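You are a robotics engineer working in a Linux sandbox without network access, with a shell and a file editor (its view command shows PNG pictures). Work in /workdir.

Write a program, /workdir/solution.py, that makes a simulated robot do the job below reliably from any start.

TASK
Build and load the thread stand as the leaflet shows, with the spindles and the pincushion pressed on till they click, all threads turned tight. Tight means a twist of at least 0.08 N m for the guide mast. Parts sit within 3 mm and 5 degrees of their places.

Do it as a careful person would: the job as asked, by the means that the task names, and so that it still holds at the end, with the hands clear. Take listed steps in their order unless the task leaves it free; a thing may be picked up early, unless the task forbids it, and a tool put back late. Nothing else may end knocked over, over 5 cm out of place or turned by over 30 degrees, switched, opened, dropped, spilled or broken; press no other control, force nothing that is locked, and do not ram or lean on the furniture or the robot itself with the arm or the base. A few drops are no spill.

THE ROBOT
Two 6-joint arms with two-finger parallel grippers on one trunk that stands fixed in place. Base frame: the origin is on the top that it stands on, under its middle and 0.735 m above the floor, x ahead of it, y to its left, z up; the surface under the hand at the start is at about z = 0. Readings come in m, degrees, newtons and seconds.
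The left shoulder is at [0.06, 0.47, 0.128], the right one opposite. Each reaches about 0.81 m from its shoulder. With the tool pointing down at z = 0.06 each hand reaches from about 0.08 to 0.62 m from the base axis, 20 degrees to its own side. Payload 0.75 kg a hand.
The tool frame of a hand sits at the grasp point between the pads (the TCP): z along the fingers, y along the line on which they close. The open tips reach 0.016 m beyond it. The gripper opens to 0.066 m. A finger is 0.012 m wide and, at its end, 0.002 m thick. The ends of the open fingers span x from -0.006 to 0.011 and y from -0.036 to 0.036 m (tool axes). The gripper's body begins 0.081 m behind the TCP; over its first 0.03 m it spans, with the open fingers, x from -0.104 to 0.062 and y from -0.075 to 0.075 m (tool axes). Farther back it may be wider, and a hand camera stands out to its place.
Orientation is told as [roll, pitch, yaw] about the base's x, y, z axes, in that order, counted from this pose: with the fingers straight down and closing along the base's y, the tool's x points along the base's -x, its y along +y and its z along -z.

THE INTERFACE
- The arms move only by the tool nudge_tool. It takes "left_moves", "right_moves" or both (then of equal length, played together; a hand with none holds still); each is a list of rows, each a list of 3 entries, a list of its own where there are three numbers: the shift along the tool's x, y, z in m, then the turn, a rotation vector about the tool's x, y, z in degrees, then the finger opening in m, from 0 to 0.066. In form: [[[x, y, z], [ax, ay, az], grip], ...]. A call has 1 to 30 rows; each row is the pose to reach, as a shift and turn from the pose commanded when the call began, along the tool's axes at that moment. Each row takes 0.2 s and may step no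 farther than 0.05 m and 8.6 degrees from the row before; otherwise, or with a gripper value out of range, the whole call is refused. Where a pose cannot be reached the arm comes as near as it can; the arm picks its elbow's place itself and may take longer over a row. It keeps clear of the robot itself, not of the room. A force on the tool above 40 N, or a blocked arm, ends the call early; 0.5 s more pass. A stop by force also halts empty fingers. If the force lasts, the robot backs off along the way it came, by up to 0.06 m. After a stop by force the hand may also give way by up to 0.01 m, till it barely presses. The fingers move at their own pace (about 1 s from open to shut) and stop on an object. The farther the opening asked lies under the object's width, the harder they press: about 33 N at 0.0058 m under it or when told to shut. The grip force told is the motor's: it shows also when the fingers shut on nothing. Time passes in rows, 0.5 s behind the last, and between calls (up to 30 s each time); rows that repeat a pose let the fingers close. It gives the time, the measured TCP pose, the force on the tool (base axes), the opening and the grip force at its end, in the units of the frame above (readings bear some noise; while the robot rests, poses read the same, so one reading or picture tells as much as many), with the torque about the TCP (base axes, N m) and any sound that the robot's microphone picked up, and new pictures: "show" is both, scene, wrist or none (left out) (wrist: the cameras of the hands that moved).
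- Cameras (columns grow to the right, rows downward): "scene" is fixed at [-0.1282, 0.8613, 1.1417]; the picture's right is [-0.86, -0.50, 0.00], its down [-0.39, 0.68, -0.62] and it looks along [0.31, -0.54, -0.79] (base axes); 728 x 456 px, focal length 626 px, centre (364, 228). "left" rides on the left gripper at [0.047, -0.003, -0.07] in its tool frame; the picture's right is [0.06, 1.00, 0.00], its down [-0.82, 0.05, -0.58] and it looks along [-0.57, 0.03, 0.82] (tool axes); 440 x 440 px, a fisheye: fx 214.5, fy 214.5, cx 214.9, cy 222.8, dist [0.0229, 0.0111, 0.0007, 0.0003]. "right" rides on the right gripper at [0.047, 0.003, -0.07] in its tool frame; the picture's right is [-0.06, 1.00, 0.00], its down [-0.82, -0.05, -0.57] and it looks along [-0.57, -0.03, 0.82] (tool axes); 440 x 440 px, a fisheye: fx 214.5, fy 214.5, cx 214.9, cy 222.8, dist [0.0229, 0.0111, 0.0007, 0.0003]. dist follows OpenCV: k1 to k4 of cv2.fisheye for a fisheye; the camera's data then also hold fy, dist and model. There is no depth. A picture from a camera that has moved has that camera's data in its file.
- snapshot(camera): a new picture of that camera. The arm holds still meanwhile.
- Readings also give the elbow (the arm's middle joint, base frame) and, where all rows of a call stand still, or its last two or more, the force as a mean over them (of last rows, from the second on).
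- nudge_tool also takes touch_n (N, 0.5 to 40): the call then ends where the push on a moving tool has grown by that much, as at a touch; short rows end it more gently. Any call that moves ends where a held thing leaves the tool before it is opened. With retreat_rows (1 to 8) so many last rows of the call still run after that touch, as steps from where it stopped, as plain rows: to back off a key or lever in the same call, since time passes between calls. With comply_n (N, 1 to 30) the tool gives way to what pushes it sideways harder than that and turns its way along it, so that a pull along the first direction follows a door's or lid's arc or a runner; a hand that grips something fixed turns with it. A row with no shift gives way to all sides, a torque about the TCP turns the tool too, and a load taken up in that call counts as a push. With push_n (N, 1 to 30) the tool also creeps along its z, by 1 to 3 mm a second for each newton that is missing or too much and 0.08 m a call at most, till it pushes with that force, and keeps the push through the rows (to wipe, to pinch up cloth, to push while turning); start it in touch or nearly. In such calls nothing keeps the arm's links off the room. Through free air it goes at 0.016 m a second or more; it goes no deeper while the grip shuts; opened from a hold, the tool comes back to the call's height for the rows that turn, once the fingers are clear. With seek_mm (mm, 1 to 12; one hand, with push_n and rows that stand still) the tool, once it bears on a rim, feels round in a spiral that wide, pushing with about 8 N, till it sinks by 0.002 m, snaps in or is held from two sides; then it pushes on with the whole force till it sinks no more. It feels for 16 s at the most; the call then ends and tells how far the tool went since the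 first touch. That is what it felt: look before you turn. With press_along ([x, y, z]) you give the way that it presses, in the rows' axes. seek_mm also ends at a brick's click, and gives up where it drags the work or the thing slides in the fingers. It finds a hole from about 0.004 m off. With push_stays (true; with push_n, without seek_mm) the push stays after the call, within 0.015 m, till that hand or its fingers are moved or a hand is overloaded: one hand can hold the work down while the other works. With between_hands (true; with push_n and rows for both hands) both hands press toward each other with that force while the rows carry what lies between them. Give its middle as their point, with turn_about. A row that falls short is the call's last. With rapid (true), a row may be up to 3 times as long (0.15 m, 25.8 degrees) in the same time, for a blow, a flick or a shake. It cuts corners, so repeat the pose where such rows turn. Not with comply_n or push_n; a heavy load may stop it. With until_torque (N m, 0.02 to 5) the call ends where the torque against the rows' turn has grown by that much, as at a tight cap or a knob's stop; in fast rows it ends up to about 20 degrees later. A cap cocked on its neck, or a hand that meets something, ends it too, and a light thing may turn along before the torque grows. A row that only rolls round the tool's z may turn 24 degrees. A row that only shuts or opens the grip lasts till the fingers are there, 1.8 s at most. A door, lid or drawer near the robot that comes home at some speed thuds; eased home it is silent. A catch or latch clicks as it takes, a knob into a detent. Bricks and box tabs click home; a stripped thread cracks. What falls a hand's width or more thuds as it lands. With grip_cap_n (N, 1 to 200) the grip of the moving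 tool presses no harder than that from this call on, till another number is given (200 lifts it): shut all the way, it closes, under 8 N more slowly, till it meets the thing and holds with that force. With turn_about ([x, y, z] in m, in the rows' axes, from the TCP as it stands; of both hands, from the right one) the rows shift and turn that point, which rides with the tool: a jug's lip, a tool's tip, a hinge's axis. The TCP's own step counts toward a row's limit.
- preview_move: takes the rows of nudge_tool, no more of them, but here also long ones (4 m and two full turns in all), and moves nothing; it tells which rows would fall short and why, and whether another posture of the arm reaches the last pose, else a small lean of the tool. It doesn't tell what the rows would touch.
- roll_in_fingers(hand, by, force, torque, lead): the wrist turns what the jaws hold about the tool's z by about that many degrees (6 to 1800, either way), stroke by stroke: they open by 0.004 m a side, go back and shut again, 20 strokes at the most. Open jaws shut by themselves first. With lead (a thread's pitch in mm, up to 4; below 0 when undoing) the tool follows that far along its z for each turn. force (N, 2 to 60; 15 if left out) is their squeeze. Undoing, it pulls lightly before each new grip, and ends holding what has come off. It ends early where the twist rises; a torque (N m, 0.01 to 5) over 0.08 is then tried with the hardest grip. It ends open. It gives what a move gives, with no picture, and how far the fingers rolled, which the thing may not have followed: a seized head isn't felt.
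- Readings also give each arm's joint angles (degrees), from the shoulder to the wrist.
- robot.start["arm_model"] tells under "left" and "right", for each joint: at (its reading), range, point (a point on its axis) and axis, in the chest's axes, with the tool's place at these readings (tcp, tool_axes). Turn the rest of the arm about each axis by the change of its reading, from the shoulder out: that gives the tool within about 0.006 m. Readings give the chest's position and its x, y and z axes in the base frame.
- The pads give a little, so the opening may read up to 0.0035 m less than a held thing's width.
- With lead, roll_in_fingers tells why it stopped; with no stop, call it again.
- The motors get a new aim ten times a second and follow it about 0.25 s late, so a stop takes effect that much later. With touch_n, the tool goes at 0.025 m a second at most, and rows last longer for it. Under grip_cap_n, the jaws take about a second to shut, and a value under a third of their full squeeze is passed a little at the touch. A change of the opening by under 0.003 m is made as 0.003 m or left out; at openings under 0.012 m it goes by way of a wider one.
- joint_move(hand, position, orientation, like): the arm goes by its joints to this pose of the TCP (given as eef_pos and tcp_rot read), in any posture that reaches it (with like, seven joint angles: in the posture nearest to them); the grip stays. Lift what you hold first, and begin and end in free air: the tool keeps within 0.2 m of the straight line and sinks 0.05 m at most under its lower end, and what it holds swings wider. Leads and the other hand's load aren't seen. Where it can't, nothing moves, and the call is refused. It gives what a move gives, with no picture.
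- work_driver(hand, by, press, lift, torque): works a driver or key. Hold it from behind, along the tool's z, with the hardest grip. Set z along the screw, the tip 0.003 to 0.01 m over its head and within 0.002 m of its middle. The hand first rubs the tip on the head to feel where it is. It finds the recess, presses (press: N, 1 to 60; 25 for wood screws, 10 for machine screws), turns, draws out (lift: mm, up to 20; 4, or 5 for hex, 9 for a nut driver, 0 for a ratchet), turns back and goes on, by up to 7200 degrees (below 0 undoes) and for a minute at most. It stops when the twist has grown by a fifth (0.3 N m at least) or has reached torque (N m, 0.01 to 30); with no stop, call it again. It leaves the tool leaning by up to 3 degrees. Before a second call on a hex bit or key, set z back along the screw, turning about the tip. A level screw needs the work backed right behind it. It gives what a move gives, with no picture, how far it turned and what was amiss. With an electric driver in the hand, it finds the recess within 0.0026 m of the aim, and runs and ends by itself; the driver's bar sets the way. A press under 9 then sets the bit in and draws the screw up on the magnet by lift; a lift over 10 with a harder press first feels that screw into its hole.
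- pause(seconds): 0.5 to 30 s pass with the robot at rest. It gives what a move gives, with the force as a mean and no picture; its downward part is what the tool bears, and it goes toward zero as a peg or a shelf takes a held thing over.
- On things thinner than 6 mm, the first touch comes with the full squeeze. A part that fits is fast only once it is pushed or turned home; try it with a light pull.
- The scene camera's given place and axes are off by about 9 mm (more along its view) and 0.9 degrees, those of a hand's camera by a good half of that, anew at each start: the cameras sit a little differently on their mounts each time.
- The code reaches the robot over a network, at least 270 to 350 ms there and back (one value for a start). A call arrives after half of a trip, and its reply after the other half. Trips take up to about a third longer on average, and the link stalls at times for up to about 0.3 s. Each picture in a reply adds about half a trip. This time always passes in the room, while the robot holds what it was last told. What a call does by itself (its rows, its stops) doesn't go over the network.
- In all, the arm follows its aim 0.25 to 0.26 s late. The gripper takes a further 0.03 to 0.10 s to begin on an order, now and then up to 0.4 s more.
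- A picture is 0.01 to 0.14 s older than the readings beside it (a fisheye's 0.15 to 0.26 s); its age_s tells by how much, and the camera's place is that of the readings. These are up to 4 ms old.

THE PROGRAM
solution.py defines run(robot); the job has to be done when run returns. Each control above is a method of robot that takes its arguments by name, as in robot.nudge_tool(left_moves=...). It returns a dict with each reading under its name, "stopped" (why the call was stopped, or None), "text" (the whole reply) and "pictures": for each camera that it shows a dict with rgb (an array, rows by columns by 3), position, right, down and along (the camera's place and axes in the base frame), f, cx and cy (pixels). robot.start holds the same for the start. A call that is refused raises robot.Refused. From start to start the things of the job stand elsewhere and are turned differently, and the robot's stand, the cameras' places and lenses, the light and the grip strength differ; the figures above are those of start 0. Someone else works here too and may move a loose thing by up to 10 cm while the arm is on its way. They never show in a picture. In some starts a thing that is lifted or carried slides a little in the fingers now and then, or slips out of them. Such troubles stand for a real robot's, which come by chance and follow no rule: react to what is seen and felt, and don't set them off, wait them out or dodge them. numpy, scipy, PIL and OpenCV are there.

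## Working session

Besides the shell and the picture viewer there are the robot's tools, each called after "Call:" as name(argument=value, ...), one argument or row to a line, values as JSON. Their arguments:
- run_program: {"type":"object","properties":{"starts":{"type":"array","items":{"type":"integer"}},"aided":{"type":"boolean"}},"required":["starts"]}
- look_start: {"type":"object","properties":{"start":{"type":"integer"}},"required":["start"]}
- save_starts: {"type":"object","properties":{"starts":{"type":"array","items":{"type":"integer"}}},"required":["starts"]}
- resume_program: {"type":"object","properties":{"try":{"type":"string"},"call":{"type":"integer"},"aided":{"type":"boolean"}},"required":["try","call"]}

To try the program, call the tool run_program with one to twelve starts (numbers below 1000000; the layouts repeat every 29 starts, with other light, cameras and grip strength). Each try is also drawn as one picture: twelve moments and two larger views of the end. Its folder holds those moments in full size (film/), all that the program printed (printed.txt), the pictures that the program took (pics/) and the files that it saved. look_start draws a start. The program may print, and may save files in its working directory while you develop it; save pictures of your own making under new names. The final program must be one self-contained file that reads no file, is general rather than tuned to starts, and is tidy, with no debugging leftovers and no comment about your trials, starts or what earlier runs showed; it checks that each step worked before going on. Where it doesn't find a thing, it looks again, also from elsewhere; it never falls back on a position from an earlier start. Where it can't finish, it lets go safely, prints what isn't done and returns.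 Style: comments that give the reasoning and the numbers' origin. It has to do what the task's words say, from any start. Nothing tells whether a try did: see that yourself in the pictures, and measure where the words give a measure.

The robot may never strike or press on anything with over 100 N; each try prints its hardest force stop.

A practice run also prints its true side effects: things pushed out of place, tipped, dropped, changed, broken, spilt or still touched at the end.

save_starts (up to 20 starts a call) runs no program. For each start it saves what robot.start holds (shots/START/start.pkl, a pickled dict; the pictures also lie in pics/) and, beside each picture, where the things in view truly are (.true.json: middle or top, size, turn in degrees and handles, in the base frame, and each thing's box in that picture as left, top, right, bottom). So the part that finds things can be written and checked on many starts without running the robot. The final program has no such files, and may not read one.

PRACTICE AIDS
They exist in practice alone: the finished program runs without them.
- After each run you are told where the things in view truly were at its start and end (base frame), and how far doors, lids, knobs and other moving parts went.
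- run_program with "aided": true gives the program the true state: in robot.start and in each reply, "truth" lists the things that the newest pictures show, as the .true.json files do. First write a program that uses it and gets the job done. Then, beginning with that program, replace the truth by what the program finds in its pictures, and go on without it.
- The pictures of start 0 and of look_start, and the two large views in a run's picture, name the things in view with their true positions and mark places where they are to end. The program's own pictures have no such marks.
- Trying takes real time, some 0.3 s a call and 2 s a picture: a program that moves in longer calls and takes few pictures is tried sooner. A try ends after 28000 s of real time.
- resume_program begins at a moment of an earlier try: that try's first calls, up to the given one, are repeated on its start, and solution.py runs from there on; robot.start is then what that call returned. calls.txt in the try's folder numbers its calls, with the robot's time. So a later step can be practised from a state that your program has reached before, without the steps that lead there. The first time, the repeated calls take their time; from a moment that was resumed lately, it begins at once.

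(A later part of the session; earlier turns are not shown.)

View /workdir/v/m.png

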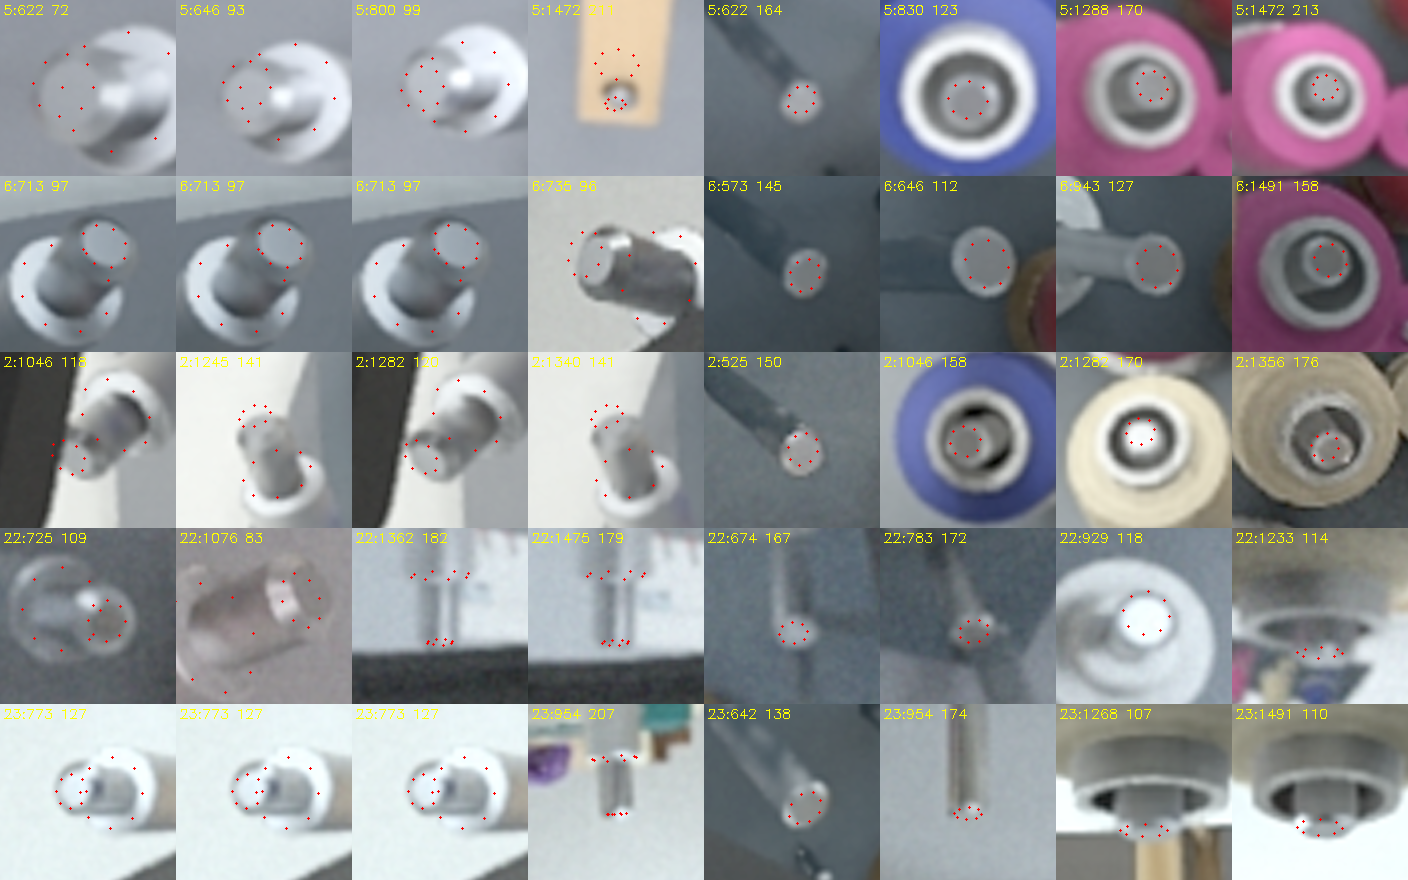

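```bash
cd /workdir && cp -r src bak/src_pre032 && wc -l src/*.py && ls
```

```text
   154 src/p1_geometry.py
   254 src/p2_edges.py
    52 src/p2b_shapes.py
   167 src/p3_calibration.py
   183 src/p4_motion.py
   136 src/p5_parts.py
   282 src/p6_finding.py
   396 src/p7_planning.py
   415 src/p8_handling.py
   388 src/p9_job.py
  2427 total
V.pkl
__pycache__
bak
cal.pkl
dev.py
dry.py
dryall.sh
e1.py
e2.py
e3.py
e4.py
e5.py
e6.py
e7.py
e8.py
ed.py
found.pkl
geo.py
inhand025.pkl
jq.py
mont.py
parts025.pkl
pics
pk.py
runs
shots
sol_main.py
solution.py
src
start0
surv.pkl
t1.py
t10.py
t11.py
t12.py
t13.py
t14.py
t15.py
t16.py
t17.py
t18.py
t19.py
t2.py
t20.py
t21.py
t22.py
t23.py
t24.py
t25.py
t26.py
t27.py
t28.py
t29.py
t3.py
t30.py
t31.py
t32.py
t4.py
t40.py
t41.py
t42.py
t43.py
t44.py
t45.py
t46.py
t47.py
t48.py
t5.py
t50.py
t51.py
t52.py
t53.py
t54.py
t55.py
t56.py
t57.py
t58.py
t59.py
t6.py
t60.py
t61.py
t62.py
t63.py
t64.py
t65.py
t66.py
t67.py
t68.py
t69.py
t7.py
t70.py
t71.py
t72.py
t73.py
t74.py
t75.py
t76.py
t77.py
t78.py
t79.py
t8.py
t80.py
t81.py
t82.py
t83.py
t84.py
t85.py
t86.py
t87.py
t88.py
t89.py
t9.py
t90.py
tools_sum.py
tr.sh
v
vis.py
xp.py
```

```bash
cd /workdir && cat src/p9_job.py
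```

```text
# ----------------------------------------------------------------------------
# The job, in the leaflet's order.
# ----------------------------------------------------------------------------
# place: where the part's foot ends on the plate; entry: how far over that it first meets what
# it goes on; dip: from how much deeper it is surely on that; catch: how far off it may be
# to slide on, from the bores' clearance and the chamfers.
Step = namedtuple("Step", "kind place entry dip catch")
SPINDLE_DEPTH, SPINDLE_HEIGHT, MAST_SHOULDER = 0.010, 0.080, 0.136
STEPS = ([Step(MAST, stud, 0.009, 0.0022, 0.0009) for stud in STUDS]
         + [Step(CUSHION, PEG, 0.009, 0.003, 0.0009)]
         + [Step(SPINDLE, hole - SPINDLE_DEPTH * UP, SPINDLE_DEPTH, 0.0035, 0.0009) for hole in HOLES]
         + [Step(HOLDER, hole, SPINDLE_HEIGHT, 0.0045, 0.0012) for hole in HOLES]
         + [Step(cone, hole + 0.003 * UP, SPINDLE_HEIGHT - 0.003, 0.005, 0.004) for cone, hole in zip(CONES, HOLES)]
         + [Step(bobbin, pin, 0.016, 0.0045, 0.0009) for bobbin, pin in zip(BOBBINS, PINS)]
         + [Step(BAR, np.mean(STUDS, 0) + MAST_SHOULDER * UP, 0.013, 0.009, 0.0012)])
CLICKING = [number for number, step in enumerate(STEPS) if step.kind in (CUSHION, SPINDLE)]
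ATTEMPTS, PECKS = 10, 20
TIGHT = 0.1  # N m; the task asks for 0.08, and the reading is good to a few hundredths
THREAD_PITCH = 0.001  # the studs are M6
THREAD_TURN = 1400 * DEG  # a mast starts on its thread 4 mm over the plate; what stops it sooner is not its seat
STROKE = 150 * DEG  # to either side of the last joint's middle


class Builder(Handler):
    def __init__(self, robot):
        super().__init__(robot)
        self.plate_lost = False
        self.mounted = {}  # by the number of its step, each part that was let go in its place
        self.screwed = {}  # likewise, how far each mast has been turned
        self.done = set()  # the steps whose result was heard, felt or seen

    def call(self, name, **arguments):
        """A snap tells that the part under the working hand went home, a pop that it came loose again."""
        reply = super().call(name, **arguments)
        for sound in re.findall("snap|click|pop", str(reply.get("heard"))):
            number = min(CLICKING, key=lambda number: min(
                norm((arm.tool[:3, 3] - self.goal(STEPS[number]).where[:3, 3])[:2]) for arm in self.arms.values()))
            (self.done.discard if sound == "pop" else self.done.add)(number)
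        return reply

    def goal(self, step):
        return Goal(self.scene.plate.pose @ pose(step.place), step.entry + 0.035, FINE_SPAN)

    # The base.

    def sight_plate(self, arm):
        """A view of the base; raise if that has gone."""
        view = self.see(arm)
        if view.faces_plate and not view.shows_plate:
            self.calibration.doubt("plate", 0.008, 0.05)
            if not self.learn(view):
                self.plate_lost = True
                raise Trouble("the base is no longer where it was")
        return view

    def seek_plate(self):
        """Look at the base from several sides. If it has been moved, it is still about the same way round."""
        views, middle, last = [], self.scene.plate.middle, yaw_of(self.scene.plate.pose)
        for offset in ((0, 0.08), (0, -0.08), (0.1, 0), (0, 0.2), (0, -0.2), (-0.1, 0)):
            views += filter(None, [self.see_point(middle + [*offset, 0], views)])
            if len(views) >= 3 and sum(view.shows_plate for view in views) < 2:
                x, y, yaw = plate_place(views)
                self.calibration.doubt("plate", 0.012, 0.05, (x, y, last + wrap(2 * (yaw - last)) / 2))
                self.scene.update()
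                if any([self.learn(view, 0.75) for view in views]):  # once one view has fixed it, the others need show less
                    for view in [view for view in views if not view.shows_plate]:
                        self.learn(view)
            if sum(view.shows_plate for view in views) >= 2:
                self.plate_lost = False
                return
        raise Trouble("the base isn't found")

    def arrange_plate(self):
        """Slide the base, with the way cleared first, till the left hand reaches both studs."""
        for _ in range(12):
            if awkwardness(self.scene, self.scene.plate.pose) < 1:
                return
            slide = best_slide(self.scene)
            self.note("slide to", slide.path[-1][:2, 3] / MM, yaw_of(slide.path[-1]) / DEG, [t.kind.name for t in slide.blockers], awkwardness(self.scene, slide.path[-1]))
            for thing in slide.blockers:
                self.set_aside(thing, "left", [Thing(PLATE, where) for where in slide.path])
            self.slide(slide)
        raise Trouble("the base doesn't stay where it is slid to")

    def slide(self, slide):
        plate = self.scene.plate
        for hand, (width, hold) in slide.grips.items():
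            arm = self.use(hand) if hand == "left" else self.arms[hand]
            arm.grip = width + PICK_GAP
            self.travel(arm, shifted(plate.pose @ hold, 0.06 * UP))
            self.sight_plate(arm)
            self.move(arm, shifted(plate.pose @ hold, 0.02 * UP), 0.009)
            self.sight_plate(arm)
            self.settle(arm, plate.pose @ hold)
            self.note("handle", hand, arm.miss(plate.pose @ hold) / MM)
        for hand, (width, _) in slide.grips.items():
            self.arms[hand].set_grip(0)
        held = all(self.arms[hand].width > 0.4 * width for hand, (width, _) in slide.grips.items())
        if held:
            start, end = plate.pose, slide.path[-1]
            count = 2 + int(norm(end[:3, 3] - start[:3, 3]) / 0.006 + abs(wrap(yaw_of(end) - yaw_of(start))) / (2.5 * DEG))
            holds = {hand: inverse(start) @ arm.tool for hand, arm in self.arms.items()}
            self.follow({hand: [where @ hold for where in plate_path(start, end, count)[1:] + [end]] for hand, hold in holds.items()})
            # The two hands tell where the base has got to.
            before, after = (np.array([apply(where, PAD) for where in tools])[:, :2]
                             for tools in (holds.values(), [arm.tool for arm in self.arms.values()]))
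            yaw = np.angle(complex(*(after[0] - after[1])) / complex(*(before[0] - before[1])))
            self.calibration.doubt("plate", 0.005, 0.05, (*(after.mean(0) - about_z(yaw)[:2, :2] @ before.mean(0)), yaw))
            self.scene.update()
        for hand, (width, _) in slide.grips.items():
            self.let_go(self.arms[hand], width + PICK_GAP, 0.06)
        for arm in self.arms.values():
            self.sight_plate(arm)
        self.note("slid", plate.pose[:2, 3] / MM, yaw_of(plate.pose) / DEG, held)

    # Mounting a part.

    def fetch(self, step):
        """Take a part for this step in a hold in which it can be mounted; one that no hand can
        take so is first set down upright, or handed on by way of the table."""
        for hops in range(5):
            things, goal = self.scene.loose(step.kind), self.goal(step)
            if not things:
                raise Trouble(f"no {step.kind.name} is found")
            move = min((best_move(self.scene, thing, [goal]) for thing in things), key=lambda move: move.cost)
            ideal, hand = min((cost + place_station(self.scene, hand, things[0], hold, goal)[0], hand)
                              for hand in SIDE for cost, hold in holds_of(step.kind, range(-40, 41, 10)))
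            self.note("fetch", step.kind.name, move.hand, "%.1f/%.1f" % (move.cost, ideal))
            if move.cost < ideal + 3 + 3 * hops:
                return self.pick(move)
            if not np.isfinite(ideal):
                break
            self.set_aside(min(things, key=lambda thing: thing.tilt), hand)
        raise Trouble(f"no hand can bring the {step.kind.name} to its place")

    def thread_on(self, arm, number):
        """Bring the load over its stud, hole or pin and onto it. The gears' play, which no reading
        shows, is as large as the bores' clearance. So the part is set down gently, and each time
        that it meets a rim, again a little farther out along a spiral."""
        load, kind, step, tool, unseen = arm.load, arm.load.kind, STEPS[number], None, 0

        def aimed(peck, height):
            radius, angle = 0.55 * step.catch * np.sqrt(peck), 137.5 * DEG * peck
            aim = flat_pose(radius * np.cos(angle), radius * np.sin(angle), 3 * radius * np.sin(1.7 * angle), step.entry + height)
            return turned_like(kind, self.goal(step).where @ aim, inverse(load.in_hand), tool)

        for peck in range(PECKS):
            if tool is None:
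                if kind in RODS:
                    self.inspect(arm)
                tool = self.carry(arm, self.goal(step))
                view = self.sight_plate(arm)
                if kind not in RODS:
                    self.sight_load(arm, view)
            self.move(arm, aimed(peck, 0.016), 0.005)
            view = self.sight_plate(arm)
            if kind in RODS and self.shifted_in_hand(arm, view):
                tool = None
                continue
            unseen = 0 if kind in RODS or self.sight_load(arm, view, bumped=peck > 0) else unseen + 1
            if unseen > 2:
                raise Trouble(f"the {kind.name} can't be made out in the {arm.hand} hand")
            foot = load.in_hand[:3, 3]
            self.move(arm, arm.poised(aimed(peck, 0), foot, 0.005), 0.004)
            self.sight_plate(arm)
            sunk = self.creep_down(arm, aimed(peck, 0), foot, step.dip + 0.003, step.catch / 3, not kind.round)
            self.note("peck", kind.name, peck, (inverse(self.goal(step).where) @ arm.tool @ load.in_hand)[:2, 3] / MM, "sunk %.1f" % (sunk / MM), arm.force)
            if sunk > step.dip:
                return
            self.lift(arm, 0.022)
            if kind in RODS and peck % 5 == 4:
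                tool = None
        raise Trouble(f"the {kind.name} doesn't go on")

    def screw(self, arm, number):
        """Turn a mast that the hand holds on the wrist's axis, stroke by stroke. Once it bears,
        it is turned on till the pads slip on it, which they do at about 0.2 N m."""
        for _ in range(12):
            angle = arm.roll_to(STROKE)
            bears = "torque" in (arm.roll(angle, THREAD_PITCH * angle / (2 * np.pi), until_torque=TIGHT)["stopped"] or "")
            self.screwed[number] += angle - arm.roll_to(STROKE)
            self.note("stroke", "%.0f" % (self.screwed[number] / DEG), bears, arm.width)
            arm.set_grip(MAST.width + RELEASE_GAP)
            arm.roll(arm.roll_to(-STROKE))
            arm.set_grip(0)
            if arm.width < MAST.width - 0.002:  # it is at the pads' edge
                break
            if bears:
                twists = [arm.roll(25 * DEG, step=8 * DEG)[arm.hand + "_wrist_torque"][2] for _ in range(4)]
                self.screwed[number] += 100 * DEG
                self.note("twists", twists)
                if sorted(np.abs(twists))[-2] > TIGHT and self.screwed[number] > THREAD_TURN and arm.width > MAST.width - 0.002:
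                    self.done.add(number)
                    break
        arm.set_grip(MAST.width + RELEASE_GAP)
        self.lift(arm, 0.07)
        self.calibration.doubt("plate", 0.004, 0.02)
        self.sight_plate(arm)

    def press(self, arm, number, point, forces):
        """Push ever harder till it clicks, or till the hand sinks with no click."""
        top = arm.tool[2, 3]
        for force in forces:
            if number not in self.done and arm.tool[2, 3] > top - 0.007:
                arm.bear(force, point)
                self.note("press", force, "%.1f" % ((top - arm.tool[2, 3]) / MM), arm.force, number in self.done)

    def seat(self, number, thing):
        """Enter a part as being in its place."""
        thing.carrier, thing.seat = self.scene.plate, pose(STEPS[number].place)
        self.mounted[number], self.screwed[number] = thing, 0.0
        self.scene.things = self.scene.without(thing) + [thing]
        self.scene.update()

    def mount(self, number):
        step, kind = STEPS[number], STEPS[number].kind
        arm = next((arm for arm in self.arms.values() if arm.load), None) or self.fetch(step)
        self.thread_on(arm, number)
        thing, foot = arm.load, arm.load.in_hand[:3, 3]
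        home = shifted(arm.tool, (self.goal(step).where[2, 3] - apply(arm.tool, foot)[2]) * UP)
        # A holder fits so closely that the hand would pry the spindle loose; it slides down by itself.
        if kind not in (MAST, HOLDER):
            if arm.miss(home)[2] < -0.02:
                arm.line(shifted(home, 0.007 * UP), 0.004, touch_n=14)
            if arm.miss(home)[2] > -0.02:
                self.creep_down(arm, home, foot, 0.003, np.inf)
            if number in CLICKING:
                self.press(arm, number, foot, (8, 12, 16, 20))
            if arm.miss(home)[2] < -0.008 and number not in self.done:
                raise Trouble(f"the {kind.name} sticks on its way down")
        self.note("down", kind.name, arm.miss(home) / MM, arm.force)
        if kind is MAST:
            arm.bear(3, foot)
        if kind is MAST and thing.in_hand[2, 2] < -np.cos(5 * DEG):
            arm.load = None
            self.seat(number, thing)
            self.screw(arm, number)
        else:
            self.let_go(arm, kind.width + RELEASE_GAP, 0.07)
            self.calibration.doubt("plate", 0.001, 0.005)
            self.seat(number, thing)
        return arm

    def reach_for(self, thing, holds, opening):
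        """Bring the better hand close over a mounted part; gives it and its pose at one of the holds."""
        tools = np.vstack([spun(thing.kind, thing.pose) @ hold for hold in holds])
        cost, index, hand = min((*best_station(self.scene, hand, tools, opening, 0.05, self.scene.without(thing), limit=FINE_SPAN), hand)
                                for hand in SIDE)
        if not np.isfinite(cost):
            raise Trouble(f"no hand reaches the {thing.kind.name}")
        arm, hold = self.use(hand), inverse(thing.pose) @ tools[index]
        arm.grip = max(opening, 0.03)
        self.travel(arm, shifted(thing.pose @ hold, 0.05 * UP))
        for height in (0.025, 0.012):
            views = views_of(thing.middle, [self.sight_plate(arm)], self.scene.without(thing))
            # Till it is fast, it may lean in its seat.
            where, merit = fit_pose(thing.kind, views, thing.pose, 0.0012, 0.0005, 1.5 * DEG)
            self.note("reach", thing.kind.name, (apply(where, 2 * thing.kind.middle) - apply(thing.pose, 2 * thing.kind.middle)) / MM, "%.2f" % merit)
            grip = apply(hold, PAD) * UP
            tool = shifted(thing.pose @ hold, (merit > SURE) * (apply(where, grip) - apply(thing.pose, grip)) * [1, 1, 0])
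            self.move(arm, shifted(tool, height * UP), 0.005)
        return arm, tool

    def press_on_top(self, number):
        """Press with the shut fingertips, as a part that needs more than their friction slides in them."""
        thing = self.mounted[number]
        arm, tool = self.reach_for(thing, [holding(2 * thing.kind.middle[2], lean * DEG, TIPS) for lean in (0, 15, -15)], 0.0)
        arm.set_grip(0)
        self.settle(arm, shifted(tool, 0.002 * UP), TIPS, 0.008, 0.0005)
        self.press(arm, number, TIPS, (8, 13, 18, 23, 28, 33))
        arm.bear(0)
        self.lift(arm, 0.04)

    def confirm(self, number, views):
        """Raise unless a part is seen in its place; while there is doubt, it is looked at from other sides.
        Its height shows only in its size, and so less well."""
        thing = self.mounted[number]
        for more in (True, True, False):
            near = views_of(thing.middle, views, self.scene.without(thing))
            where, merit = fit_pose(thing.kind, near, thing.pose, 0.0008, 0.0015, 0.7 * DEG, 0 if thing.kind.round else 0.3 * DEG)
            self.note("seated", thing.kind.name, (where[:3, 3] - thing.pose[:3, 3]) / MM, "%.2f" % merit)
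            if DEBUG and near: DEBUG("picture", near[0], where, thing.kind)
            if merit > SURE and norm((where[:3, 3] - thing.pose[:3, 3]) * [1, 1, 0.4]) < 0.003:
                return
            views = views + list(filter(None, [self.see_point(thing.middle, views)] if more else []))
        self.scene.forget(self.mounted.pop(number))
        self.lost_at = thing.middle
        raise Trouble(f"the {thing.kind.name} isn't in its place")

    def advance(self, number):
        """Do what is still to be done of a step."""
        kind, arm = STEPS[number].kind, min(self.arms.values(), key=lambda arm: arm.tool[2, 3])
        if number not in self.mounted:
            if kind is MAST and not self.loads():
                self.arrange_plate()
            arm = self.mount(number)
        if number in self.done:
            return
        thing = self.mounted[number]
        if kind is MAST:
            arm, tool = self.reach_for(thing, [hold for _, hold in holds_of(MAST, [0])], 0.03)
            self.settle(arm, tool)
            arm.set_grip(0)
            self.screw(arm, number)
        elif number in CLICKING:
            self.press_on_top(number)
        if number in self.done:
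            return
        self.confirm(number, [self.sight_plate(arm)])
        if kind is MAST or number in CLICKING:
            raise Trouble(f"the {kind.name} isn't fast")
        self.done.add(number)

    def back_off(self):
        """Get the hands up from whatever they are near."""
        for arm in self.arms.values():
            if arm.load is None:
                arm.set_grip(min(arm.width + PICK_GAP, OPEN))
            points = placed([arm.tool], bulk(arm.width, arm.load))[0]
            near = [thing.points[:, 2].max() for thing in self.scene.things if thing.kind not in (POST, EASEL)
                    and thing.distance(points).min() < 0.006]
            rise = max(near, default=MAT_TOP) + 0.015 - points[:, 2].min()
            if rise > 0:
                self.lift(arm, max(0.01, rise))

    def recover(self, number):
        """Find again what is lost, and put down a part that is of no use for the step as it is held."""
        step, lost_at = STEPS[number], self.lost_at
        self.back_off()
        if self.plate_lost:
            self.seek_plate()
        for arm in self.arms.values():
            if arm.load and (arm.load.kind is not step.kind or not np.isfinite(self.station(arm, self.goal(step))[0])):
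                self.stow(arm)
        # A part that was lost over its place may have fallen into it.
        if (self.missing(step.kind) > 0 and number not in self.mounted and lost_at is not None
                and norm((lost_at - self.goal(step).where[:3, 3])[:2]) < 0.04):
            self.seat(number, Thing(step.kind, None))
            with contextlib.suppress(Trouble):
                self.confirm(number, [])
        self.search(near=lost_at)

    def next_step(self):
        """The first step that is not done; but a rod in the hand, which can't stand by itself, goes first."""
        waiting = sorted(set(range(len(STEPS))) - self.done)
        rods = [arm.load.kind for arm in self.arms.values() if arm.load and arm.load.kind in RODS]
        return next((number for number in waiting if STEPS[number].kind in rods and number not in self.mounted), waiting[0])

    def build(self):
        failures, upset = [0] * len(STEPS), False
        while len(self.done) < len(STEPS):
            number = self.next_step()
            try:
                if upset or any(load.kind is not STEPS[number].kind for load in self.loads()):
                    self.recover(number)
                upset, self.scene.retries = False, failures[number]
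                self.advance(number)
                if DEBUG: DEBUG("step", self, number)
            except Trouble as trouble:
                print(f"{STEPS[number].kind.name}: {trouble}")
                self.note("TROUBLE", trouble)
                if DEBUG: DEBUG("trouble", self, number)
                failures[number], upset = failures[number] + 1, True
                if failures[number] == ATTEMPTS:
                    raise

    def clear_hands(self):
        with contextlib.suppress(Trouble):
            self.back_off()
        for arm in self.arms.values():
            with contextlib.suppress(Trouble):
                if arm.load:
                    self.stow(arm)
                self.rest(arm)


def run(robot):
    builder = Builder(robot)
    try:
        builder.search(builder.survey())
        builder.build()
        print("The thread stand is built and loaded.")
    except Trouble as trouble:
        print(f"Given up: {trouble}. Not done:",
              ", ".join(step.kind.name for number, step in enumerate(STEPS) if number not in builder.done))
    builder.clear_hands()
```

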